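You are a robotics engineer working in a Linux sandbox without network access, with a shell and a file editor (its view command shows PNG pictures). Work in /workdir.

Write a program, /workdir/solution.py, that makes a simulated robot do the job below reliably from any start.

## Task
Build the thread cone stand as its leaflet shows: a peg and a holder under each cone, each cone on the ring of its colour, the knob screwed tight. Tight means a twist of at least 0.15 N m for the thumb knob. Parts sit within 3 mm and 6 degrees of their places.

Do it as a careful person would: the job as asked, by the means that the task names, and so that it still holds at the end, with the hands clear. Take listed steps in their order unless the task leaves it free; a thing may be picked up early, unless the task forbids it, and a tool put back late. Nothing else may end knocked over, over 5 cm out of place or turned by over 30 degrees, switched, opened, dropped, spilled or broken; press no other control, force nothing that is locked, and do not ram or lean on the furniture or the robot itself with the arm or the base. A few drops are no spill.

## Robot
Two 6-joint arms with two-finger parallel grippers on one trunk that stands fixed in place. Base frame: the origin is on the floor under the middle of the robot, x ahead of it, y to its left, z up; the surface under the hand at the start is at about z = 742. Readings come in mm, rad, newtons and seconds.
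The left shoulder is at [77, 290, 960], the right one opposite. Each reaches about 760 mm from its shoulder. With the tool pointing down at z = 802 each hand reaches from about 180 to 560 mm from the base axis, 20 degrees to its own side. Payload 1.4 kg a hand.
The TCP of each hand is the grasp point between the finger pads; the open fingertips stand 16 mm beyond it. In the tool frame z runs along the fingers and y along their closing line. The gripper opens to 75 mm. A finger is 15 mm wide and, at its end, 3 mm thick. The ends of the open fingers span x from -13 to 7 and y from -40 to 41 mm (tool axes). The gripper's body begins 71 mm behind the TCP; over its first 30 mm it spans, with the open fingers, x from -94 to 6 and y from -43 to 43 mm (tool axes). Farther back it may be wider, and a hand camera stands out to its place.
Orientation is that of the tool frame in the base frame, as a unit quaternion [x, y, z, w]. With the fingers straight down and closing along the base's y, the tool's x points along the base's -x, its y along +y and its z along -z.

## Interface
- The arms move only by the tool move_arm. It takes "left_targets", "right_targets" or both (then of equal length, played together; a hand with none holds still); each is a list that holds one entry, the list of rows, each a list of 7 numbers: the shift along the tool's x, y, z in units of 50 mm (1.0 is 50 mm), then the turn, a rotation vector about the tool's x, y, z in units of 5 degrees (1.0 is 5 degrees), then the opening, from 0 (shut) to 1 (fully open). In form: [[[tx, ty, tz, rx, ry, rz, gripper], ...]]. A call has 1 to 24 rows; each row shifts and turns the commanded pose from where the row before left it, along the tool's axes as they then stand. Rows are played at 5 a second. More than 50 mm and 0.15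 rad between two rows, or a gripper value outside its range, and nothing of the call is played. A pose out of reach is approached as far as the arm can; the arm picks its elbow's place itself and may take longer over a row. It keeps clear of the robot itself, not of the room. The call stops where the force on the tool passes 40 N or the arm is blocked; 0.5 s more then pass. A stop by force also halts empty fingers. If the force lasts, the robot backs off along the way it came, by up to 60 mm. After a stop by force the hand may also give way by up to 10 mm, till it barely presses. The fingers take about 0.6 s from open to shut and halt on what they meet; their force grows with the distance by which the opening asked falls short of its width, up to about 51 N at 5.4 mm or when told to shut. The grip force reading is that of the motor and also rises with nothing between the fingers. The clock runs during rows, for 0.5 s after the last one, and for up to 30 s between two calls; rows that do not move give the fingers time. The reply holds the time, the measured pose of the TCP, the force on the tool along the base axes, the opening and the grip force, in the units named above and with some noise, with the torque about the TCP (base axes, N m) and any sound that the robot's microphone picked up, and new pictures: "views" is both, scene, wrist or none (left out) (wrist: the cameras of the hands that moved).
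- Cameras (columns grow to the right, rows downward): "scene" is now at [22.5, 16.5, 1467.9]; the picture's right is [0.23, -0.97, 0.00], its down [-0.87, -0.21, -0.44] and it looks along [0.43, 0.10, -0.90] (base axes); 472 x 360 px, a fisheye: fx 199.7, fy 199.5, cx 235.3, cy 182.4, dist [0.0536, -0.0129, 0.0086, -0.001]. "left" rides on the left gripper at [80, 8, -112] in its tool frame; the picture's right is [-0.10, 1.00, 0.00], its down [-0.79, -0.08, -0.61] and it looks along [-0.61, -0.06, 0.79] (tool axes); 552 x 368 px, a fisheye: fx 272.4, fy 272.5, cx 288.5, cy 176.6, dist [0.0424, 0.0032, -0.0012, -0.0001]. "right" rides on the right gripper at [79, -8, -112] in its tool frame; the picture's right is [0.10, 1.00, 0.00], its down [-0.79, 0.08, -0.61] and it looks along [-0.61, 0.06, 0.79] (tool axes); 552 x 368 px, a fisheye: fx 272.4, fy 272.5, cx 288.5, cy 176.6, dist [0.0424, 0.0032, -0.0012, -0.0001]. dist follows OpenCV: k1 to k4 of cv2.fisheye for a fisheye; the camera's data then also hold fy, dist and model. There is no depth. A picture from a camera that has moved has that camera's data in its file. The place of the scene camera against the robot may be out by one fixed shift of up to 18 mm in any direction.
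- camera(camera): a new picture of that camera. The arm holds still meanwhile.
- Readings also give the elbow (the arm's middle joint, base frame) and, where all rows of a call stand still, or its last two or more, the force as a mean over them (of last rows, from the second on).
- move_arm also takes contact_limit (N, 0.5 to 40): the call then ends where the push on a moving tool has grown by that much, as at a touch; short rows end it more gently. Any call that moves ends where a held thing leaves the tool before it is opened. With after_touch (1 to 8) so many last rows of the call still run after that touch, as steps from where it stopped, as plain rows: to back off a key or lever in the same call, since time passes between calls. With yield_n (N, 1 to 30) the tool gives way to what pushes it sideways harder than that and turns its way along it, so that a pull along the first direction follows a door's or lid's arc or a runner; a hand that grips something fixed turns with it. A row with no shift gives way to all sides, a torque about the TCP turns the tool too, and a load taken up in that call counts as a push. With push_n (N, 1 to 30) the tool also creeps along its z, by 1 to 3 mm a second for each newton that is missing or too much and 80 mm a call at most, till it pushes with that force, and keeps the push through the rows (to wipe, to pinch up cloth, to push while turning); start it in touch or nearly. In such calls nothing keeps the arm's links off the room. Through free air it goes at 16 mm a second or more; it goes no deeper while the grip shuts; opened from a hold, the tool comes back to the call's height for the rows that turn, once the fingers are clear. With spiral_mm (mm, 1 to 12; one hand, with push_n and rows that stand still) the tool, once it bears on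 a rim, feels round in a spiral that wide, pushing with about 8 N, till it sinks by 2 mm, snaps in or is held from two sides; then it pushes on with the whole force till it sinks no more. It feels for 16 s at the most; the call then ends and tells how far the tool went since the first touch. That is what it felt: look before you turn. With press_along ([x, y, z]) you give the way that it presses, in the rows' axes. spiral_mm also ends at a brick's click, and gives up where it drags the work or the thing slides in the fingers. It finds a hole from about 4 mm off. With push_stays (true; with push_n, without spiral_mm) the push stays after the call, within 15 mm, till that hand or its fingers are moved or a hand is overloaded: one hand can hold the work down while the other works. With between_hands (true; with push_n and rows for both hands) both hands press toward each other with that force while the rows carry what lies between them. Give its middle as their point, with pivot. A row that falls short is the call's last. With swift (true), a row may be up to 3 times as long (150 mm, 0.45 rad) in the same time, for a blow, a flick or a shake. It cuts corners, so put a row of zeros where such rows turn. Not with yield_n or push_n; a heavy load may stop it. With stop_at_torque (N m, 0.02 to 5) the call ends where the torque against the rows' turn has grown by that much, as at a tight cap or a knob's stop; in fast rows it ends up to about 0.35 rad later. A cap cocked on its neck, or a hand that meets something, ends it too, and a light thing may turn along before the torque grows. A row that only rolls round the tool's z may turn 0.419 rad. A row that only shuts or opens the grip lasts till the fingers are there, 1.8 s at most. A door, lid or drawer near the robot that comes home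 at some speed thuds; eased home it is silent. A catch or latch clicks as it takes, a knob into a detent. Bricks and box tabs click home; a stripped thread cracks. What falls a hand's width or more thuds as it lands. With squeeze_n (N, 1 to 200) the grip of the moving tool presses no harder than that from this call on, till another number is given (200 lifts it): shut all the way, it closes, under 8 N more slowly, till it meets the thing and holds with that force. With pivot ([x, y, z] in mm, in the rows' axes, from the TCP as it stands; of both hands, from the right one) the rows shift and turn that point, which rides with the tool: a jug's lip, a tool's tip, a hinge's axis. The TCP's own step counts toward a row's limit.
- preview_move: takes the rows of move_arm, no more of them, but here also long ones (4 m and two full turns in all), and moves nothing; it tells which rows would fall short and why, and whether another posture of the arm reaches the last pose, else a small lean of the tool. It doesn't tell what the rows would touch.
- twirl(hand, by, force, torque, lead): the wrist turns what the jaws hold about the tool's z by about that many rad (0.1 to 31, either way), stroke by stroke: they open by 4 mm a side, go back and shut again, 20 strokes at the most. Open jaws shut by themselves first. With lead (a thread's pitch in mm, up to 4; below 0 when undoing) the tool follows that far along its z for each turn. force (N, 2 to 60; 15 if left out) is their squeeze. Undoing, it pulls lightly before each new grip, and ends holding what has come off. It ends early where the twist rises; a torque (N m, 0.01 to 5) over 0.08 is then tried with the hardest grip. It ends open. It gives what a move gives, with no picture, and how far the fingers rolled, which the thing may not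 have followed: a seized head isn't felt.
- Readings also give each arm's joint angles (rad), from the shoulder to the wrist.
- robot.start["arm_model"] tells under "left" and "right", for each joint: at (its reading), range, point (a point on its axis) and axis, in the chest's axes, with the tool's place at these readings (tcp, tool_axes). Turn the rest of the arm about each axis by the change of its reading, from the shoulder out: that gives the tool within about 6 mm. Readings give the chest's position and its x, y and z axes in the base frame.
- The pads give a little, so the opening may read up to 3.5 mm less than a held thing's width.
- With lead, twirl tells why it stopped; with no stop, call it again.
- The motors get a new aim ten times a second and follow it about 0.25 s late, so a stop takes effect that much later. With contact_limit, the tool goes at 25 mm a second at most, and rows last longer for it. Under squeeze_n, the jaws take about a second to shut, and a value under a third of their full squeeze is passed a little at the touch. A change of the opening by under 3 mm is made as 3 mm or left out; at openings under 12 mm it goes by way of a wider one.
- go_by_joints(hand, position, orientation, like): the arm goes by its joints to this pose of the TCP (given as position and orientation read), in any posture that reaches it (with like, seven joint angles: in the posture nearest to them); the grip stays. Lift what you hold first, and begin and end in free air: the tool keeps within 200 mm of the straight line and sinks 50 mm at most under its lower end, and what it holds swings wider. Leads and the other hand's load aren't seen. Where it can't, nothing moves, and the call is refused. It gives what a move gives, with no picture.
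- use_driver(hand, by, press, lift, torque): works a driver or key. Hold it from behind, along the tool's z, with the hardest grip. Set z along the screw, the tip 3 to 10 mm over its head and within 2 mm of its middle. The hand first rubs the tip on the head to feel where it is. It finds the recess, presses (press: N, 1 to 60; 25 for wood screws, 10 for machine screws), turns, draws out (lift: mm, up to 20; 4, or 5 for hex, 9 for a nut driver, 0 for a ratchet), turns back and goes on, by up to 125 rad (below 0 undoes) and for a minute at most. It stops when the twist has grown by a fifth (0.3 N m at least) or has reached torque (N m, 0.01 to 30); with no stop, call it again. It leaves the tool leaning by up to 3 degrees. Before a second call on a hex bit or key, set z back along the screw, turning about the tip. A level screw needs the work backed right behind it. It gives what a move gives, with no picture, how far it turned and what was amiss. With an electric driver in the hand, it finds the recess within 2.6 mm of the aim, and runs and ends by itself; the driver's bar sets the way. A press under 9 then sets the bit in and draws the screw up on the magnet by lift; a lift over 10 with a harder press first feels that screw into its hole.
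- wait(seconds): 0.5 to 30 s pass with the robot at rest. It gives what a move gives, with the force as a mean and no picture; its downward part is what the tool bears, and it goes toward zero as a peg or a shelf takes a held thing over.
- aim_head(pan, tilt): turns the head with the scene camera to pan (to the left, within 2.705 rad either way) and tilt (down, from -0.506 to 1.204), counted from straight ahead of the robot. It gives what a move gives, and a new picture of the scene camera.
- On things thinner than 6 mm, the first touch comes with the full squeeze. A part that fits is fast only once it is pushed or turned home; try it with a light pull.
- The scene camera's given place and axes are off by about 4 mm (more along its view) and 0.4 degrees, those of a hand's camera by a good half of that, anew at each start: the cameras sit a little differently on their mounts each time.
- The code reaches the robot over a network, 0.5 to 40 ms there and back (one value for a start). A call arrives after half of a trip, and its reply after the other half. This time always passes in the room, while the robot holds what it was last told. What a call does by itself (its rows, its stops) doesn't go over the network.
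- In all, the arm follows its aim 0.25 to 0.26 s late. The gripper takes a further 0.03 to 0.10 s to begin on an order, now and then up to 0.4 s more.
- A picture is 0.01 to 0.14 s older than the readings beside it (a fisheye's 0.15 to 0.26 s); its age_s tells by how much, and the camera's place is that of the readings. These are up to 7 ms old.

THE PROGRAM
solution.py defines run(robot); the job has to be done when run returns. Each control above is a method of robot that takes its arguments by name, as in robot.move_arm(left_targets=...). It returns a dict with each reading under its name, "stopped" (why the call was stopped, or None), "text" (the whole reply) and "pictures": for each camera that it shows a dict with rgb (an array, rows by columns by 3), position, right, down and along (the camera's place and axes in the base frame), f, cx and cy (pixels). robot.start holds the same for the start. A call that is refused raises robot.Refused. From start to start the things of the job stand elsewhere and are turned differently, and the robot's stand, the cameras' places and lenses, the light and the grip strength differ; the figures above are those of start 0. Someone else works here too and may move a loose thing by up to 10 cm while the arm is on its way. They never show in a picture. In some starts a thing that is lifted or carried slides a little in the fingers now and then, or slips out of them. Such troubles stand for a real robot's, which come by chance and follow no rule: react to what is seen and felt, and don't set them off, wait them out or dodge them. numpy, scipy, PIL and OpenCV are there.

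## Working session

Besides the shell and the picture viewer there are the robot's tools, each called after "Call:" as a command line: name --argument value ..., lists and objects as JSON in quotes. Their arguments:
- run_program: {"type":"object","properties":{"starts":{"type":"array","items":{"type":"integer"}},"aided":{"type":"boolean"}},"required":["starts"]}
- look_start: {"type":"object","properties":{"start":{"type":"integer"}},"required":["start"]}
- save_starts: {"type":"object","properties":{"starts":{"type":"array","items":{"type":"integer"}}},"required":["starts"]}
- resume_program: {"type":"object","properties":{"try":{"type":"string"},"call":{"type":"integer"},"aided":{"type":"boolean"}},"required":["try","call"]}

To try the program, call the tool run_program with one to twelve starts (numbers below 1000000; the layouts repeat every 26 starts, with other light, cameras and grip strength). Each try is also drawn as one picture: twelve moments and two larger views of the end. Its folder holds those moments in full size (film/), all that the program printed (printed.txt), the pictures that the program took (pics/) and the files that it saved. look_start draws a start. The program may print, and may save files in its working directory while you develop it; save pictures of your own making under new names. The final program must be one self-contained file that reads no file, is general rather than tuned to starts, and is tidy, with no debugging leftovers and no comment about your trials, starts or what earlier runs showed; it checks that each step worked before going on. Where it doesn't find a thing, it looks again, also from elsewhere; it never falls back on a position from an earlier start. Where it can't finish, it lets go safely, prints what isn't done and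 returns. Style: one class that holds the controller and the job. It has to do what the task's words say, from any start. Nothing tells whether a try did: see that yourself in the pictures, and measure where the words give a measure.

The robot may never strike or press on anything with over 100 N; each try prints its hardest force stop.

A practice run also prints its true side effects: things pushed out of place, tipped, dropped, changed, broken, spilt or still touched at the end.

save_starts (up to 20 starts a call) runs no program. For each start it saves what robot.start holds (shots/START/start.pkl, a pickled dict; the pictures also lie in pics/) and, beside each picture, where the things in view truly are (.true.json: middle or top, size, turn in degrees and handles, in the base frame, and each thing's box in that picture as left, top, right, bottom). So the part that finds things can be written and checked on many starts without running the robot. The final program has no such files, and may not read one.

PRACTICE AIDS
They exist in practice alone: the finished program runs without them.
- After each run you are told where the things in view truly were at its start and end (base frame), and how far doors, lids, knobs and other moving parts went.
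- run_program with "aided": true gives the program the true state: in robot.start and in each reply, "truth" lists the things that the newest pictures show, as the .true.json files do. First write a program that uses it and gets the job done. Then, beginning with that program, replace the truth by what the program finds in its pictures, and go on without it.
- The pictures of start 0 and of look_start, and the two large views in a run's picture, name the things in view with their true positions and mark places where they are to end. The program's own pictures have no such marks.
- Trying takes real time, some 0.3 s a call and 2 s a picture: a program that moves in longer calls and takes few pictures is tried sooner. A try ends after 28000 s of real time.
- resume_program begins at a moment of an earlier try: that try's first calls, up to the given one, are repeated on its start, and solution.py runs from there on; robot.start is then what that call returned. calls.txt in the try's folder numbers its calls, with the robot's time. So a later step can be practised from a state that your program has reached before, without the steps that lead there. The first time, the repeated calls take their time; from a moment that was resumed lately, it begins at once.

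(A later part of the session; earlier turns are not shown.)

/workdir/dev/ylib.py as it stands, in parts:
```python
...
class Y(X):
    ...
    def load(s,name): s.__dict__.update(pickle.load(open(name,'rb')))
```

View /workdir/v/a.png

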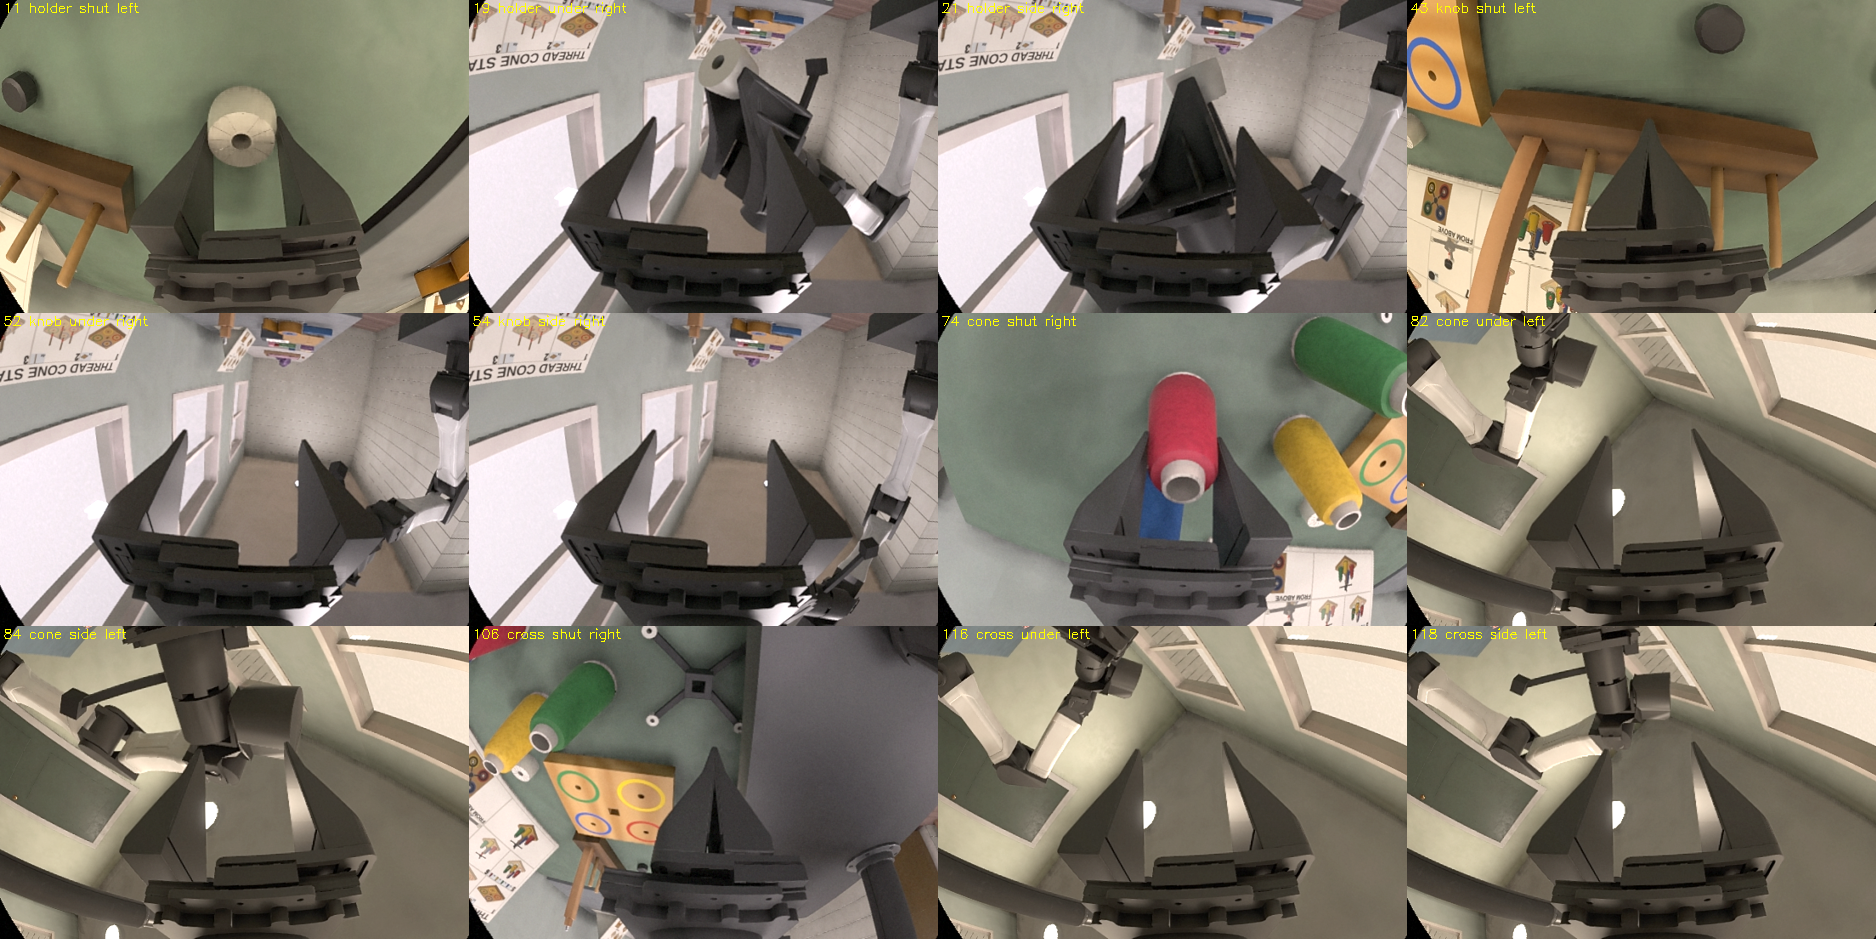

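```bash
cd /workdir; ls; ls dev runs; cat dev/xlib.py; cat dev/vis.py
```

```text
dev
pics
runs
shots
solution.py
start0
v
dev:
cal.pkl
dry.py
kin.py
lay.py
mk.sh
mont.py
t.py
t2.py
tags.py
vis.py
x1.py
x2.py
x3.py
x4.py
x5.py
x6.py
x7.py
xlib.py
ylib.py

runs:
002_start1
004_start1
005_start1
006_start11
006_start13
007_start11
008_start11
009_start11
010_start11
import pickle
import numpy as np
from scipy.spatial.transform import Rotation as Rot
np.set_printoptions(precision=2,suppress=True,linewidth=200)
SG={'left':-1,'right':1}
LO=np.array([-2.58309,-1.53589,0,0.03491,-1.53589,0.03491,-2.05949]);HI=np.array([3.01942,2.05949,0,3.05433,1.53589,3.10669,2.05949])
def rx(a): c,s=np.cos(a),np.sin(a); return np.array([[1,0,0],[0,c,-s],[0,s,c]])
def ry(a): c,s=np.cos(a),np.sin(a); return np.array([[c,0,s],[0,1,0],[-s,0,c]])
def rz(a): c,s=np.cos(a),np.sin(a); return np.array([[c,-s,0],[s,c,0],[0,0,1]])
def fk(h,q):
    s=SG[h]; Z=rz(s*q[0]); th=q[1]+q[3]+q[4]
    d=lambda a: np.array([np.sin(a),0,np.cos(a)])
    p=np.array([20,0,0])+264*d(q[1])+252.25*d(q[1]+q[3]-0.2402)+74*d(th)
    R=Z@ry(th)@rx(s*(q[5]-np.pi/2))@rz(s*q[6])
    return np.array([60,-s*300,960])+Z@p+R@[44,0,166.3],R
def ik(h,p,R):
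    s=SG[h]; w=np.array(p)-R@[44,0,166.3]-[60,-s*300,960]
    psi=np.arctan2(w[1],w[0]); M=rz(-psi)@R
    al=np.arcsin(-M[1,2]); th=np.arctan2(M[0,2],M[2,2])%(2*np.pi); g=np.arctan2(M[1,0],M[1,1])
    r=np.hypot(w[0],w[1])-20-74*np.sin(th); z=w[2]-74*np.cos(th); D=np.hypot(r,z)
    c=(D*D-264**2-252.25**2)/(2*264*252.25)
    if abs(c)>1: return None
    e=np.arccos(c); q2=np.arctan2(r,z)-np.arctan2(252.25*np.sin(e),264+252.25*np.cos(e))
    q=np.array([s*psi,q2,0,e+0.2402,th-q2-e-0.2402,np.pi/2+s*al,s*g])
    return q if np.all(q>=LO) and np.all(q<=HI) else None
def ori(yaw,tilt=0,side=0):
    "yaw deg: heading of tool -x; tilt deg>0: fingers point along the heading"
    return rz(np.radians(yaw))@ry(np.pi-np.radians(tilt))@rx(np.radians(side))
class X:
    def __init__(s,robot):
        s.r=robot; s.last=robot.start; s.log=[]
        s.cmd={h:s.pose(h) for h in SG}; s.g={h:1.0 for h in SG}
        s.rec('start',robot.start)
    def rec(s,tag,r):
        s.last=r; d=dict(r); d['tag']=tag; d['cmd']={h:s.cmd[h] for h in SG}; s.log.append(d); return r
    def pose(s,h): return np.array(s.last[h+'_position']),Rot.from_quat(s.last[h+'_orientation']).as_matrix()
    def rows(s,h,p,R,g=None,step=30,rstep=0.12,hold=0):
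        p0,R0=s.cmd[h]; p=np.array(p,float)
        rv=Rot.from_matrix(R0.T@R).as_rotvec()
        n=int(max(1,np.ceil(np.linalg.norm(p-p0)/step),np.ceil(np.linalg.norm(rv)/rstep)))
        if g is not None: s.g[h]=g
        out=[];Rc=R0
        for i in range(n):
            out.append([*(Rc.T@(p-p0)/n/50),*(np.degrees(rv)/n/5),s.g[h]]); Rc=Rc@Rot.from_rotvec(rv/n).as_matrix()
        out+=[[0,0,0,0,0,0,s.g[h]]]*hold
        return [[float(v) for v in r] for r in out]
    def go(s,h,p,R=None,g=None,step=30,hold=1,tag='go',**kw):
        if R is None: R=s.cmd[h][1]
        if ik(h,p,R) is None: print('!! no ik',h,p)
        rows=s.rows(h,p,R,g,step,hold=hold); s.cmd[h]=(np.array(p,float),R)
        for i in range(0,len(rows),24):
            r=s.r.move_arm(**{h+'_targets':[rows[i:i+24]]},**kw); s.rec(tag,r)
            if r['stopped']: print('stopped',r['stopped']); break
        s.show(h,tag); return r
    def show(s,h,tag=''):
        p,R=s.pose(h); pc,Rc=s.cmd[h]
        print(tag,h,'t',s.last['clock'],'cmd',pc,'err',p-pc,'rot',np.degrees(Rot.from_matrix(R@Rc.T).as_rotvec()),'F',s.last[h+'_ft_force'],'gap',s.last[h+'_finger_gap'])
    def pic(s,c,tag='pic'):
        r=s.r.camera(camera=c); s.log.append({**s.last,**r,'tag':tag,'cmd':dict(s.cmd)}); return r
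    def save(s,name='log.pkl'): pickle.dump(s.log,open(name,'wb'))
exec(open('/workdir/dev/xlib.py').read())
import cv2
from types import SimpleNamespace as NS
from scipy.optimize import least_squares
def mkcam(c):
    R=np.array([c['right'],c['down'],c['along']],float).T; u,_,v=np.linalg.svd(R)
    rgb=c['rgb'].astype(np.float32)
    L=np.log(cv2.GaussianBlur(rgb,(0,0),0.6)+8)
    return NS(rgb=rgb,p=np.array(c['position'],float),R=u@v,f=np.array([c['f'],c['fy']]),c=np.array([c['cx'],c['cy']]),k=np.array(c['dist']),
      ch=np.dstack([L[...,0]-L[...,1],L[...,1]-L[...,2]]))
def pix(c,d):
    r=np.hypot(d[...,0],d[...,1])+1e-9; t=np.arctan2(r,d[...,2]); k=c.k; t2=t*t
    return c.c+c.f*d[...,:2]*(t*(1+t2*(k[0]+t2*(k[1]+t2*(k[2]+t2*k[3]))))/r)[...,None]
def proj(c,P,p=None,R=None): return pix(c,(np.asarray(P,float)-(c.p if p is None else p))@(c.R if R is None else R))
def rays(c,uv):
    m=(np.asarray(uv,float)-c.c)/c.f; td=np.linalg.norm(m,axis=-1)+1e-12; t=td.copy(); k=c.k
    for _ in range(8): t2=t*t; t=td/(1+t2*(k[0]+t2*(k[1]+t2*(k[2]+t2*k[3]))))
    return np.concatenate([m*(np.sin(t)/td)[...,None],np.cos(t)[...,None]],-1)@c.R.T
def samp(img,uv):
    uv=np.asarray(uv,np.float32); sh=uv.shape[:-1]; f=uv.reshape(-1,2); n=len(f); W=1024; pad=(-n)%W
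    f=np.vstack([f,np.zeros((pad,2),np.float32)]).reshape(-1,W,2)
    o=cv2.remap(img,f,None,cv2.INTER_LINEAR,borderMode=cv2.BORDER_REPLICATE)
    return o.reshape((-1,)+img.shape[2:])[:n].reshape(sh+img.shape[2:])
def rect(c,o,ax,ay,xr,yr,S=3):
    u,v=np.meshgrid(np.arange(*xr,1/S),np.arange(*yr,1/S))
    q=proj(c,np.array(o)+u[...,None]*ax+v[...,None]*ay).astype(np.float32)
    return cv2.remap(c.rgb[...,::-1].astype(np.uint8),q,None,cv2.INTER_CUBIC)
def pics(run):
    L=pickle.load(open(f'/workdir/runs/{run}/log.pkl','rb'))
    return L,[(e,h,mkcam(e['pictures'][h])) for e in L if e['tag']=='pic' for h in e['pictures']]
DCH={'yellow':(-0.14,0.83),'red':(0.85,-0.39),'blue':(-0.74,-1.0),'green':(-0.85,0.15)}
ORD=[('blue',-1,1),('green',1,1),('red',-1,-1),('yellow',1,-1)]
def ringpts(a=52,r=34,n=48):
    t=np.arange(n)*2*np.pi/n; N=np.c_[np.cos(t),np.sin(t),0*t]
    return np.vstack([np.array([sx*a,sy*a,0])+r*N for _,sx,sy in ORD]),np.tile(N,(4,1)),np.repeat([DCH[o[0]] for o in ORD],n,0)
def inside(c,uv,m=3):
    h,w=c.rgb.shape[:2]; return (uv[...,0]>m)&(uv[...,0]<w-1-m)&(uv[...,1]>m)&(uv[...,1]<h-1-m)
def fit_base(c,B,Rb,a=52,r=33.62,wide=True):
    "camera pose such that the base lies at B,Rb"
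    P,N,D=ringpts(a,r); P=P@Rb.T+B; N=N@Rb.T; Du=D/(D*D).sum(1,keepdims=True)
    p,R=c.p.copy(),c.R.copy()
    if wide:
        g=np.radians(np.arange(-6,6.1,0.75)); cand=np.array([(u,v,w) for u in g for v in g for w in np.radians([-4,-2,0,2,4])])
        Rs=R@Rot.from_rotvec(cand).as_matrix()
        S=np.stack([P,P-6.5*N,P+6.5*N])[:,::3]-p
        uv=pix(c,np.einsum('abi,kij->kabj',S,Rs)); f=(samp(c.ch,uv)*Du[::3]).sum(-1)
        sc=np.clip(f[:,0]-np.maximum(f[:,1],f[:,2]),0,0.7)*inside(c,uv[:,0])
        R=Rs[np.argmax(sc.sum(1))]
    for it,w in enumerate((7,3,2)):
        s=np.arange(-w-7,w+7.01,0.25); Q=P[:,None]+s[None,:,None]*N[:,None]
        uv=proj(c,Q,p,R); f=(samp(c.ch,uv)*Du[:,None]).sum(-1)
        from scipy.ndimage import uniform_filter1d as uf
        m=uf(f,17,axis=1); k=24
        resp=m[:,k:-k]-np.maximum(m[:,:-2*k],m[:,2*k:]); j=resp.argmax(1)+k; ok=(resp.max(1)>0.4)&inside(c,uv).all(1)
        i=np.arange(len(P)); idx=np.clip(j[:,None]+np.arange(-24,25),0,len(s)-1); ff=f[i[:,None],idx]
        lo=ff[:,:5].mean(1);hi=ff[:,-5:].mean(1); ok&=np.abs(lo-hi)<0.3
        ff=ff-(lo[:,None]+(hi-lo)[:,None]*np.linspace(0,1,49)); wt=np.clip(ff/ff.max(1,keepdims=True).clip(1e-3)-0.25,0,0.5)
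        off=(wt*s[idx]).sum(1)/wt.sum(1).clip(1e-6)
        U=proj(c,P+off[:,None]*N,p,R); T=proj(c,P+np.cross([0,0,1],N),p,R)-proj(c,P,p,R); n=np.c_[-T[:,1],T[:,0]]/np.linalg.norm(T,axis=1,keepdims=True)
        if ok.sum()<20: return None
        res=lambda x:((proj(c,P[ok],p+x[:3],R@Rot.from_rotvec(x[3:]/200).as_matrix())-U[ok])*n[ok]).sum(1)
        o=least_squares(res,np.zeros(6),loss='cauchy',f_scale=0.5); p=p+o.x[:3]; R=R@Rot.from_rotvec(o.x[3:]/200).as_matrix()
    return NS(p=p,R=R,ok=ok,U=U,n=n,rms=np.sqrt(np.mean(o.fun**2)),med=np.median(np.abs(o.fun)))
```

```bash
cd /workdir; cat dev/ylib.py; cat dev/mk.sh dev/lay.py dev/tags.py dev/mont.py; cat dev/x7.py
```

```text
J=[0,1,3,4,5,6]
LOGF=open('notes.txt','w')
def note(*a): print(*a,file=LOGF,flush=True)
class Y(X):
    def __init__(s,robot):
        X.__init__(s,robot)
        s.T=robot.start['truth']; s.cal={h:np.zeros(12) for h in SG}; s.obs=[]
        b=s.find('cone stand base')[0]; s.B=np.array(b['centre'])+[0,0,13.]; s.yaw=np.radians(b['yaw']); s.B0=s.B.copy(); s.yaw0=s.yaw
    def find(s,n): return [t for t in s.T if n in t['name']]
    def show(s,h,tag=''):
        p,R=s.tp(h)
        note(tag,h,'t',s.last['clock'],'n',len(s.log),'true',p,'F',s.last[h+'_ft_force'],'T',s.last[h+'_torque'],'gap',s.last[h+'_finger_gap'],s.last[h+'_grip_force'],s.last['stopped'])
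    def dq(s,c): d=np.zeros(7); d[J]=np.radians(c[:6]); return d
    def delta(s,h,q,c):
        a,A=fk(h,q); b,B=fk(h,q+s.dq(c)); D=B@A.T; return b-D@a,D
    def tp(s,h):
        p,R=s.pose(h); t,D=s.delta(h,np.array(s.last[h+'_joint angles']),s.cal[h]); return t+D@p,D@R
    def campose(s,h,q,p,R,c):
        t,D=s.delta(h,q,c); return t+D@(p+R@c[6:9]),D@R@Rot.from_rotvec(np.radians(c[9:12])).as_matrix()
    def look(s,h,tag='pic'):
        r=s.pic(h,tag); c=mkcam(r['pictures'][h]); c.q=np.array(s.last[h+'_joint angles']); c.raw=(c.p,c.R)
        c.p,c.R=s.campose(h,c.q,*c.raw,s.cal[h]); s.log[-1]['campose']=(c.p,c.R); s.log[-1]['tp']={k:s.tp(k) for k in SG}; s.log[-1]['base']=(s.B,s.yaw); return c
    def basefit(s,h,c,add=True):
        f=fit_base(c,s.B,rz(s.yaw))
        if f is None: note('no base'); return None
        if add and f.ok.sum()>90: s.obs.append((h,c.q,c.raw,rz(-s.yaw)@(f.p-s.B),rz(-s.yaw)@f.R))
        D=f.R@c.R.T; p,R=s.tp(h); f.tp=(f.p+D@(p-c.p),D@R); s.log[-1]['fit']=(f.p,f.R)
        note('  base',f.ok.sum(),'d',f.tp[0]-p,np.degrees(Rot.from_matrix(D).as_rotvec())); return f
    def solve(s):
        sig=np.array([.6,.5,.5,2,1.5,2,2.5,2.5,2.5,.25,.25,.25])
        def res(x):
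            r=[]
            for h,q,raw,bp,bR in s.obs:
                p,R=s.campose(h,q,*raw,x[4:16] if h=='left' else x[16:]); Z=rz(s.yaw0+x[3]/100); mp=s.B0+x[:3]+Z@bp; mR=Z@bR
                r+=[*((p-mp+(R-mR)@[0,-30,160])/0.7),*(np.degrees(Rot.from_matrix(R@mR.T).as_rotvec())/0.16)]
            return np.r_[r,x[4:16]/sig,x[16:]/sig,x[:4]/[1,1,1,1]]
        o=least_squares(res,np.zeros(28)); s.cal={'left':o.x[4:16],'right':o.x[16:]}; s.B=s.B0+o.x[:3]; s.yaw=s.yaw0+o.x[3]/100
        note('cal',s.cal,s.B,np.degrees(s.yaw),'rms',np.sqrt(np.mean(o.fun**2)))
    def mp(s,h,p,R):
        q=ik(h,p,R)
        if q is None: raise RuntimeError(f'no ik {h} {p}')
        return fk(h,q-s.dq(s.cal[h]))
    def to(s,h,p,R=None,g=None,tol=None,hold=2,step=25,tag='to',**kw):
        if R is None: R=s.R[h]
        s.R=getattr(s,'R',{}); s.R[h]=R
        r=s.go(h,*s.mp(h,p,R),g=g,hold=hold,step=step,tag=tag,**kw)
        if tol: s.settle(h,p,R,tol)
        return r
    def jto(s,h,p,R,hold=2):
        s.R=getattr(s,'R',{}); s.R[h]=R
        q0=ik(h,*s.cmd[h]); q1=ik(h,*s.mp(h,p,R)); n=int(max(2,np.abs(q1-q0).max()/0.08)); rows=[]
        for k in range(1,n+1):
            a,A=fk(h,q0+(q1-q0)*k/n); rows+=s.rows(h,a,A,step=48,rstep=.145); s.cmd[h]=(a,A)
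        rows+=[[0]*6+[s.g[h]]]*hold
        for i in range(0,len(rows),24): s.rec('jto',s.r.move_arm(**{h+'_targets':[rows[i:i+24]]}))
        s.show(h,'jto')
    def settle(s,h,p,R,tol,tip=np.zeros(3)):
        for i in range(6):
            a,A=s.tp(h); e=p+R@tip-a-A@tip; w=Rot.from_matrix(R@A.T).as_rotvec(); note('   settle',e,np.degrees(w))
            if np.linalg.norm(e[:2])<tol and abs(e[2])<2.5*tol and np.linalg.norm(w)<0.01: break
            pc,Rc=s.cmd[h]; s.go(h,pc+(p-a),R@A.T@Rc,hold=1,tag='   fix')
    def sync(s,h): s.cmd[h]=s.pose(h)
    def grip(s,h,g,n=5,**kw):
        s.g[h]=g; r=s.rec('grip',s.r.move_arm(**{h+'_targets':[[[0]*6+[g]]*n]},**kw)); s.show(h,'grip'); return r
    def raw(s,h,rows,tag='raw',**kw):
        r=s.rec(tag,s.r.move_arm(**{h+'_targets':[[[float(v) for v in w] for w in rows]]},**kw)); s.show(h,tag); s.extra(r); return r
    def extra(s,r): note('      ',[l for l in r['text'].split('\n') if not l.startswith(('left_','right_','chest','head','clock','left j','right j'))])
    def down(s,h): return [float(v) for v in s.tp(h)[1].T@[0,0,-1]]
    def home(s,h): s.jto(h,[230,-SG[h]*400,1060],ori(-SG[h]*25,10))
    def calibrate(s,h):
        az=np.degrees(np.arctan2(s.B[1]+SG[h]*300,s.B[0]-60))
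        s.jto(h,[s.B[0]-60,s.B[1]-SG[h]*40,1000],ori(az,20))
        for dy,t,d in ((-90,10,130),(-45,10,90),(0,10,60),(0,40,130),(45,15,130),(90,10,100),(0,15,140)):
            R=ori(az+dy,t); s.jto(h,s.B-R[:,2]*d-R[:,0]*15,R); s.basefit(h,s.look(h))
        s.solve()
        s.jto(h,[s.B[0]-60,s.B[1]-SG[h]*40,1000],ori(az,20))
    def hole(s,k): return s.B+rz(s.yaw)@[ORD[k][1]*52,ORD[k][2]*52,0]
    def play(s,h,qs,tag='play',**kw):
        rows=[]
        for q in qs:
            a,A=fk(h,q); rows+=s.rows(h,a,A,step=48,rstep=.145); s.cmd[h]=(a,A)
        for i in range(0,len(rows),24):
            r=s.rec(tag,s.r.move_arm(**{h+'_targets':[rows[i:i+24]]},**kw))
            if r['stopped']: note('STOPPED',r['stopped']); break
        return r
    def aim(s,h,p,R,F=(0,0,0),tip=(0,0,0),M=(0,0,0)):
        "joint aim that holds the tool point tip at p while it presses with F"
        q=ik(h,*s.mp(h,p-R@tip,R)); a,A=fk(h,q); out=q.copy()
        for j,k in zip(J,(80,80,80,10,10,10)):
            d=q.copy(); d[j]+=1e-5; b,B=fk(h,d)
            out[j]+=((b+B@tip-a-A@tip)/1e-2@F+Rot.from_matrix(B@A.T).as_rotvec()/1e-5@M)/k
        return out
    def tip(s,h,tip): a,A=s.tp(h); return a+A@tip
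    def dump(s,name='state.pkl'): pickle.dump({k:v for k,v in s.__dict__.items() if k not in('r','log','last')},open(name,'wb'))
    def load(s,name): s.__dict__.update(pickle.load(open(name,'rb')))
cd /workdir; (cat dev/xlib.py; tail -n +2 dev/vis.py; cat dev/ylib.py; cat $1) > solution.py
import json,pickle,numpy as np
def things(s):
    out={}
    for c in ('scene','left','right'):
        for t in json.load(open(f'/workdir/shots/{s}/pics/000_{c}.true.json'))['things']:
            out[(t['name'],tuple(t['centre']))]=t
    return list(out.values())
if __name__=='__main__':
  for s in range(26):
    d=pickle.load(open(f'/workdir/shots/{s}/start.pkl','rb'))
    T=things(s)
    print('---',s,len(T),'L',d['left_position'],'R',d['right_position'],d['head pan, tilt'])
    short={'cone stand base':'base','spool peg':'peg','cone holder':'hold','square mast':'mast','thread guide cross':'cross','thumb knob':'knob'}
    o=[]
    for t in sorted(T,key=lambda t:t['name']):
        n=short.get(t['name'],t['name'].split()[0])
        c=t['centre']
        o.append(f"{n}({c[0]:.0f},{c[1]:.0f}"+(f",z{t['foot_top_z'][0]:.0f},y{t['yaw']:.0f}" if n in('base','mast','cross') else '')+(f",T{t['tilt']}" if t['tilt'] else '')+")")
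    print(' '.join(o))
exec(open('/workdir/dev/xlib.py').read())
import sys,cv2
L=pickle.load(open(f'/workdir/runs/{sys.argv[1]}/log.pkl','rb')); sc=float(sys.argv[2]); cols=int(sys.argv[3]); keys=sys.argv[4:]
ims=[]
for n,e in enumerate(L):
    if e.get('pictures') and any(k in e['tag'] for k in keys):
        for h,c in e['pictures'].items():
            im=c['rgb'][...,::-1]; im=(255*(im/max(120,np.percentile(im,99.5))).clip(0,1)**0.8).astype(np.uint8); im=cv2.resize(im,None,fx=sc,fy=sc,interpolation=cv2.INTER_CUBIC)
            cv2.putText(im,f"{n} {e['tag']} {h}",(3,12),0,0.45,(0,255,255),1); ims.append(im)
h=max(i.shape[0] for i in ims); w=max(i.shape[1] for i in ims); rows=(len(ims)+cols-1)//cols; M=np.zeros((rows*h,cols*w,3),np.uint8)
for k,i in enumerate(ims): M[k//cols*h:k//cols*h+i.shape[0],k%cols*w:k%cols*w+i.shape[1]]=i
cv2.imwrite('/workdir/v/a.png',M)
import sys,cv2,numpy as np
# usage: mont.py out scale cols files...
out=sys.argv[1]; sc=float(sys.argv[2]); cols=int(sys.argv[3]); fs=sys.argv[4:]
ims=[]
for f in fs:
    crop=None
    if ':' in f:
        f,c=f.split(':'); crop=[int(v) for v in c.split(',')]
    im=cv2.imread(f)
    if crop: im=im[crop[1]:crop[3],crop[0]:crop[2]]
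    im=cv2.resize(im,None,fx=sc,fy=sc,interpolation=cv2.INTER_CUBIC if sc>=1 else cv2.INTER_AREA)
    cv2.putText(im,f.split('/')[-1][:-4],(3,12),0,0.4,(0,255,255),1)
    ims.append(im)
h=max(i.shape[0] for i in ims); w=max(i.shape[1] for i in ims)
rows=(len(ims)+cols-1)//cols
M=np.zeros((rows*h,cols*w,3),np.uint8)
for k,i in enumerate(ims):
    M[k//cols*h:k//cols*h+i.shape[0],k%cols*w:k%cols*w+i.shape[1]]=i
cv2.imwrite(out,M)
def run(robot):
    x=Y(robot)
    def near(n,xy): return min(x.find(n),key=lambda t:np.hypot(t['centre'][0]-xy[0],t['centre'][1]-xy[1]))
    def show(h,depth,tag):
        s=SG[h]; o='left' if h=='right' else 'right'
        R=ori(s*55,65); C=np.array([400,0,1000.]); x.jto(h,C-R[:,2]*depth,R); x.look(h,tag+' held')
        V=ori(-s*70,75); x.jto(o,C-V@[25,0,110],V); x.jto(o,C-V@[28,0,55],V); x.look(o,tag+' under')
        R=ori(s*10,30); x.jto(h,C-R[:,2]*depth,R); x.look(o,tag+' side')
        x.jto(o,C-V@[25,0,110],V); x.home(o)
    def item(h,t,z,yaw,g,depth,tag,sq=200,lift=120):
        P=np.array([*t['centre'][:2],t['foot_top_z'][0]+z]); R=ori(yaw,0); R2=ori(yaw,10)
        x.jto(h,P+[-20,0,lift+30],R2); x.look(h,tag+' above')
        x.to(h,P+[0,0,45],R,g=g); x.look(h,tag+' pre'); x.to(h,P,R,tol=1.2); x.look(h,tag+' around'); x.grip(h,0,squeeze_n=sq); x.look(h,tag+' shut'); c=x.cmd[h]
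        x.to(h,P+[0,0,35],R,step=12); x.jto(h,P+[-20,0,lift+30],R2); x.look(h,tag+' lifted')
        show(h,depth,tag)
        x.jto(h,P+[-20,0,lift+30],R2); x.to(h,P+[0,0,35],R); x.to(h,P-[0,0,2],R,step=8); x.grip(h,g); x.to(h,P+[0,0,50],R); x.jto(h,P+[-20,0,lift+30],R2)
    try:
        x.cal,x.B,x.yaw=pickle.load(open('/workdir/runs/007_start11/cal.pkl','rb'))
        x.home('left'); x.home('right')
        item('left',near('cone holder',(378,456)),22,20,0.9,22,'holder')
        item('left',near('knob',(388,278)),19,10,0.7,19,'knob')
        x.home('left')
        item('right',near('red thread',(414,-310)),85,10,0.9,85,'cone',20,100)
        item('right',near('cross',(205,-199)),19,83,0.6,19,'cross')
    finally:
        x.save()
```

View /workdir/start0/pics/000_scene.png

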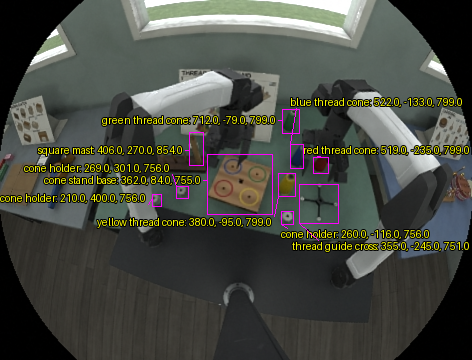

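```bash
cd /workdir; python dev/lay.py; python -c "
import json
d=json.load(open('shots/0/pics/000_scene.true.json'))
for t in d['things']: print(t)
print([k for k in d])
"
```

```text
--- 0 16 L [314.1, 118.2, 966.5] R [309.4, -125.7, 1005.4] [0.236, 1.115]
blue(522,-133) hold(269,301) hold(210,400) hold(260,-116) hold(488,326) base(362,84,z742,y-97) green(712,-79) red(519,-235) peg(369,466) peg(379,417) peg(388,368) peg(397,319) mast(406,270,z748,y-80) cross(355,-245,z742,y-42) knob(507,261) yellow(380,-95)
--- 1 16 L [309.6, 372.6, 960.8] R [251.7, -304.5, 962.7] [-0.335, 0.887]
blue(376,-504) hold(301,113) hold(274,-45) hold(275,-119) hold(623,80) base(493,-108,z737,y0) green(489,-406) red(478,-281) peg(536,248) peg(526,199) peg(515,150) peg(505,101) mast(495,52,z743,y-102) cross(305,-378,z737,y-180) knob(494,318) yellow(283,-241)
--- 2 16 L [289.3, 415.7, 956.0] R [275.4, -187.7, 1020.9] [0.222, 1.201]
blue(448,-347) hold(300,184) hold(309,2) hold(377,121) hold(650,278) base(511,-31,z732,y-179) green(305,-135) red(561,-337) peg(528,335) peg(529,285) peg(530,235) peg(531,185) mast(532,135,z738,y-89) cross(321,-353,z732,y-163) knob(389,376) yellow(505,-196)
--- 3 16 L [315.7, 347.4, 957.9] R [273.0, -284.4, 1021.3] [-0.37, 1.178]
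blue(237,-203) hold(516,198) hold(322,41) hold(316,-215) hold(346,-57) base(473,-258,z733,y-102) green(443,-441) red(543,-440) peg(528,88) peg(503,44) peg(478,1) peg(453,-42) mast(428,-86,z739,y-120) cross(260,-507,z733,y-19) knob(603,48) yellow(240,-308)
--- 4 16 L [296.2, 404.9, 984.2] R [322.5, -266.3, 984.1] [-0.18, 0.899]
blue(614,-187) hold(273,8) hold(306,270) hold(561,437) hold(350,144) base(431,-35,z738,y-83) green(370,-379) red(592,-293) peg(406,361) peg(412,312) peg(418,262) peg(424,212) mast(430,163,z744,y-83) cross(361,-247,z738,y81) knob(538,221) yellow(495,-231)
--- 5 16 L [313.2, 356.7, 955.1] R [269.1, -351.7, 1011.7] [-0.262, 1.201]
blue(254,-264) hold(635,-1) hold(422,119) hold(463,236) hold(638,95) base(429,-140,z731,y166) green(392,-543) red(530,-328) peg(592,228) peg(580,179) peg(569,130) peg(557,81) mast(546,33,z737,y-103) cross(397,-333,z731,y154) knob(358,171) yellow(570,-239)
--- 6 16 L [314.2, 354.7, 986.9] R [261.4, -294.5, 968.1] [0.154, 1.201]
blue(527,-309) hold(573,369) hold(335,185) hold(612,138) hold(662,258) base(418,-70,z743,y160) green(411,-368) red(351,-485) peg(533,296) peg(526,246) peg(520,196) peg(513,147) mast(506,97,z749,y-98) cross(299,-297,z743,y8) knob(430,184) yellow(520,-457)
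--- 7 16 L [307.9, 373.5, 967.4] R [330.5, -350.4, 998.9] [0.211, 0.836]
blue(556,-147) hold(556,20) hold(483,187) hold(215,298) hold(498,298) base(357,-13,z745,y-78) green(335,-373) red(442,-281) peg(358,346) peg(369,297) peg(379,248) peg(390,199) mast(401,151,z751,y-78) cross(297,-218,z745,y101) knob(189,41) yellow(538,-369)
--- 8 16 L [303.1, 387.3, 955.8] R [316.9, -237.4, 991.3] [-0.108, 0.981]
blue(646,-355) hold(577,-82) hold(354,287) hold(588,-188) hold(229,-96) base(389,-79,z732,y-90) green(411,-309) red(528,-456) peg(604,298) peg(591,250) peg(579,202) peg(567,153) mast(554,105,z738,y-104) cross(277,-309,z732,y-20) knob(367,383) yellow(573,-269)
--- 9 16 L [315.1, 353.9, 965.6] R [241.2, -344.1, 967.6] [-0.293, 0.684]
blue(600,-185) hold(433,182) hold(440,280) hold(432,21) hold(532,338) base(401,-171,z742,y-16) green(522,-451) red(384,-531) peg(645,143) peg(624,97) peg(604,52) peg(583,6) mast(563,-39,z748,y-114) cross(274,-429,z742,y-175) knob(392,117) yellow(549,-293)
--- 10 16 L [293.6, 414.7, 987.4] R [353.7, -238.2, 965.6] [0.353, 1.201]
blue(567,-194) hold(257,163) hold(399,144) hold(281,-72) hold(561,453) base(466,-17,z740,y-169) green(270,-163) red(462,-278) peg(507,349) peg(510,299) peg(513,249) peg(516,199) mast(518,149,z746,y-87) cross(323,-297,z740,y16) knob(639,277) yellow(476,-368)
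--- 11 16 L [295.5, 407.3, 983.5] R [365.1, -234.2, 963.3] [0.291, 0.855]
blue(516,-307) hold(199,-25) hold(378,456) hold(508,-90) hold(253,391) base(361,4,z740,y-100) green(326,-207) red(414,-310) peg(479,349) peg(477,299) peg(475,249) peg(473,199) mast(470,149,z746,y-93) cross(205,-199,z740,y-7) knob(388,278) yellow(419,-182)
--- 12 16 L [276.3, 188.1, 1016.4] R [311.6, -120.1, 974.0] [0.162, 0.735]
blue(604,-41) hold(291,157) hold(369,249) hold(261,486) hold(493,576) base(501,111,z749,y-78) green(323,20) red(660,-137) peg(441,465) peg(456,417) peg(471,370) peg(487,322) mast(502,275,z755,y-72) cross(388,-140,z749,y51) knob(291,299) yellow(512,-46)
--- 13 16 L [254.7, 472.6, 973.9] R [261.6, -76.3, 1020.2] [0.206, 1.016]
blue(616,-68) hold(298,300) hold(396,234) hold(557,266) hold(254,459) base(379,25,z749,y-167) green(537,-127) red(555,104) peg(458,524) peg(466,475) peg(474,425) peg(482,376) mast(490,327,z755,y-81) cross(380,-184,z749,y-164) knob(349,372) yellow(696,-178)
--- 14 16 L [314.7, 347.6, 956.6] R [312.4, -386.8, 961.0] [-0.312, 1.047]
blue(583,-333) hold(616,16) hold(386,276) hold(432,160) hold(483,-232) base(335,-109,z735,y-5) green(466,-508) red(420,-330) peg(541,122) peg(532,73) peg(524,23) peg(515,-26) mast(507,-75,z741,y-100) cross(260,-352,z735,y16) knob(330,213) yellow(375,-445)
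--- 15 16 L [298.0, 150.1, 977.6] R [252.3, -99.7, 1012.0] [0.429, 0.791]
blue(569,-225) hold(316,235) hold(321,161) hold(271,453) base(503,52,z732,y-176) green(586,-113) peg(449,308) red(300,-56) peg(427,408) peg(438,359) peg(449,310) peg(459,261) mast(470,212,z738,y-78) cross(397,-215,z732,y-135) knob(318,351) yellow(285,52)
--- 16 16 L [267.7, 457.9, 955.3] R [348.0, -186.8, 955.9] [0.038, 1.091]
blue(589,-85) hold(293,22) hold(428,223) hold(258,333) hold(312,250) base(447,59,z732,y-82) green(704,-228) red(581,-252) peg(486,421) peg(493,372) peg(499,322) peg(505,273) mast(512,223,z738,y-83) cross(447,-297,z732,y-164) knob(560,436) yellow(312,-103)
--- 17 16 L [271.8, 453.4, 960.2] R [255.4, -96.8, 1014.1] [-0.333, 1.201]
blue(273,-47) hold(334,297) hold(438,319) hold(609,8) hold(371,199) base(451,32,z737,y168) green(571,-169) red(429,-287) peg(642,389) peg(617,346) peg(592,302) peg(568,259) mast(543,215,z743,y-120) cross(296,-216,z737,y81) knob(429,443) yellow(438,-169)
--- 18 16 L [266.0, 460.2, 971.8] R [302.3, -140.4, 973.3] [0.29, 0.782]
blue(694,-265) hold(306,-109) hold(390,213) hold(314,313) hold(387,385) base(447,30,z748,y9) green(452,-348) red(633,87) peg(527,393) peg(527,343) peg(527,293) peg(527,243) mast(527,193,z754,y-90) cross(370,-243,z748,y-87) knob(428,473) yellow(628,-83)
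--- 19 16 L [286.5, 422.9, 971.9] R [308.2, -246.3, 974.7] [-0.038, 1.201]
blue(528,-350) hold(409,165) hold(318,30) hold(686,347) hold(552,402) base(465,-47,z749,y82) green(555,-222) red(429,-221) peg(548,300) peg(545,250) peg(541,200) peg(538,151) mast(534,101,z755,y-94) cross(352,-349,z749,y51) knob(634,260) yellow(625,-56)
--- 20 16 L [282.5, 432.0, 964.1] R [333.8, -208.1, 965.3] [0.456, 1.201]
blue(491,-272) hold(243,-18) hold(272,379) hold(360,381) hold(275,226) base(415,27,z741,y-92) green(592,43) red(393,-285) peg(502,379) peg(517,331) peg(531,283) peg(546,235) mast(560,187,z747,y-73) cross(283,-192,z741,y-96) knob(364,183) yellow(412,-171)
--- 21 16 L [276.6, 446.5, 955.1] R [305.6, -135.0, 957.4] [-0.112, 1.009]
blue(553,-218) hold(539,204) hold(536,320) hold(246,25) hold(351,159) base(453,-26,z732,y-91) green(699,-207) red(440,-355) peg(457,359) peg(457,309) peg(458,259) peg(458,209) mast(458,159,z738,y-90) cross(263,-215,z732,y174) knob(357,419) yellow(249,123)
--- 22 16 L [286.6, 423.6, 957.2] R [333.3, -211.6, 958.5] [0.403, 0.981]
blue(536,-154) hold(560,216) hold(236,23) hold(550,120) hold(317,312) base(388,68,z734,y-87) green(367,-133) red(486,-328) peg(463,448) peg(456,398) peg(449,349) peg(442,299) mast(435,250,z740,y-98) cross(373,-321,z734,y96) knob(223,136) yellow(278,-142)
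--- 23 16 L [313.9, 353.9, 962.4] R [320.3, -423.8, 965.0] [-0.042, 0.925]
blue(240,-392) hold(389,60) hold(402,167) hold(304,27) hold(564,243) base(426,-155,z740,y77) green(328,-493) red(458,-538) peg(652,153) peg(634,106) peg(616,60) peg(598,13) mast(580,-34,z746,y-111) cross(429,-357,z740,y-173) knob(638,311) yellow(595,-171)
--- 24 16 L [291.3, 412.9, 971.2] R [315.9, -235.7, 1004.8] [0.258, 0.829]
blue(217,-207) hold(349,196) hold(376,464) hold(399,386) hold(390,310) base(328,-39,z748,y81) green(362,-223) red(446,-251) peg(541,341) peg(545,291) peg(548,242) peg(552,192) mast(556,142,z754,y-86) cross(225,-344,z748,y-27) knob(248,288) yellow(513,-95)
--- 25 16 L [326.4, 223.6, 956.4] R [265.1, -72.1, 1005.0] [0.328, 0.784]
blue(629,114) hold(599,425) hold(242,399) hold(298,284) hold(300,465) base(457,115,z732,y-80) green(299,34) red(709,-243) peg(469,518) peg(469,468) peg(468,418) peg(467,368) mast(467,318,z738,y-91) cross(492,-113,z732,y-82) knob(385,257) yellow(620,-34)
{'name': 'cone stand base', 'centre': [362.0, 84.0, 755.0], 'size': [200.0, 200.0, 26.0], 'yaw': -97.0, 'tilt': 0, 'foot_top_z': [742.0, 768.0], 'box': [207, 154, 272, 214]}
{'name': 'spool peg', 'centre': [369.0, 466.0, 795.0], 'size': [10.0, 10.0, 95.0], 'yaw': -80.0, 'tilt': 0, 'foot_top_z': [748.0, 843.0]}
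{'name': 'cone holder', 'centre': [269.0, 301.0, 756.0], 'size': [43.0, 43.0, 28.0], 'yaw': -167.0, 'tilt': 0, 'foot_top_z': [742.0, 770.0], 'box': [176, 186, 188, 198]}
{'name': 'red thread cone', 'centre': [519.0, -235.0, 799.0], 'size': [58.0, 58.0, 114.0], 'yaw': 61.0, 'tilt': 0, 'foot_top_z': [742.0, 856.0], 'box': [313, 157, 328, 173]}
{'name': 'spool peg', 'centre': [379.0, 417.0, 795.0], 'size': [10.0, 10.0, 95.0], 'yaw': -80.0, 'tilt': 0, 'foot_top_z': [748.0, 843.0]}
{'name': 'cone holder', 'centre': [210.0, 400.0, 756.0], 'size': [43.0, 43.0, 28.0], 'yaw': 34.0, 'tilt': 0, 'foot_top_z': [742.0, 770.0], 'box': [152, 194, 161, 206]}
{'name': 'yellow thread cone', 'centre': [380.0, -95.0, 799.0], 'size': [58.0, 58.0, 114.0], 'yaw': -81.0, 'tilt': 0, 'foot_top_z': [742.0, 856.0], 'box': [278, 173, 295, 196]}
{'name': 'spool peg', 'centre': [388.0, 368.0, 795.0], 'size': [10.0, 10.0, 95.0], 'yaw': -80.0, 'tilt': 0, 'foot_top_z': [748.0, 843.0]}
{'name': 'cone holder', 'centre': [260.0, -116.0, 756.0], 'size': [43.0, 43.0, 28.0], 'yaw': -171.0, 'tilt': 0, 'foot_top_z': [742.0, 770.0], 'box': [281, 211, 293, 224]}
{'name': 'green thread cone', 'centre': [712.0, -79.0, 799.0], 'size': [58.0, 58.0, 114.0], 'yaw': -104.0, 'tilt': 0, 'foot_top_z': [742.0, 856.0], 'box': [282, 109, 299, 133]}
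{'name': 'spool peg', 'centre': [397.0, 319.0, 795.0], 'size': [10.0, 10.0, 95.0], 'yaw': -80.0, 'tilt': 0, 'foot_top_z': [748.0, 843.0]}
{'name': 'cone holder', 'centre': [488.0, 326.0, 756.0], 'size': [43.0, 43.0, 28.0], 'yaw': 90.0, 'tilt': 0, 'foot_top_z': [742.0, 770.0]}
{'name': 'blue thread cone', 'centre': [522.0, -133.0, 799.0], 'size': [58.0, 58.0, 114.0], 'yaw': -25.0, 'tilt': 0, 'foot_top_z': [742.0, 856.0], 'box': [290, 144, 303, 168]}
{'name': 'square mast', 'centre': [406.0, 270.0, 854.0], 'size': [18.0, 18.0, 212.0], 'yaw': -80.0, 'tilt': 0, 'foot_top_z': [748.0, 960.0], 'box': [189, 132, 203, 165]}
{'name': 'thread guide cross', 'centre': [355.0, -245.0, 751.0], 'size': [118.0, 118.0, 18.0], 'yaw': -42.0, 'tilt': 0, 'foot_top_z': [742.0, 760.0], 'box': [299, 184, 338, 223]}
{'name': 'thumb knob', 'centre': [507.0, 261.0, 751.0], 'size': [30.0, 30.0, 19.0], 'yaw': -138.0, 'tilt': 0, 'foot_top_z': [742.0, 761.0]}
['time_s', 'things']
```

```bash
cd /workdir; python dev/tags.py 010_start11 0.7 4 holder cone; ls runs/004_start1/pics | head -50; ls runs/010_start11
```

```text
000_left.json
000_left.png
000_right.json
000_right.png
000_scene.json
000_scene.png
009_right.json
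009_right.png
012_right.json
012_right.png
014_right.json
014_right.png
016_right.json
016_right.png
018_right.json
018_right.png
022_right.json
022_right.png
024_right.json
024_right.png
028_right.json
028_right.png
033_right.json
033_right.png
038_right.json
038_right.png
044_left.json
044_left.png
048_left.json
048_left.png
051_left.json
051_left.png
055_left.json
055_left.png
056_scene.json
056_scene.png
calls.txt
film
film.png
log.pkl
notes.txt
pics
printed.txt
solution.py
```

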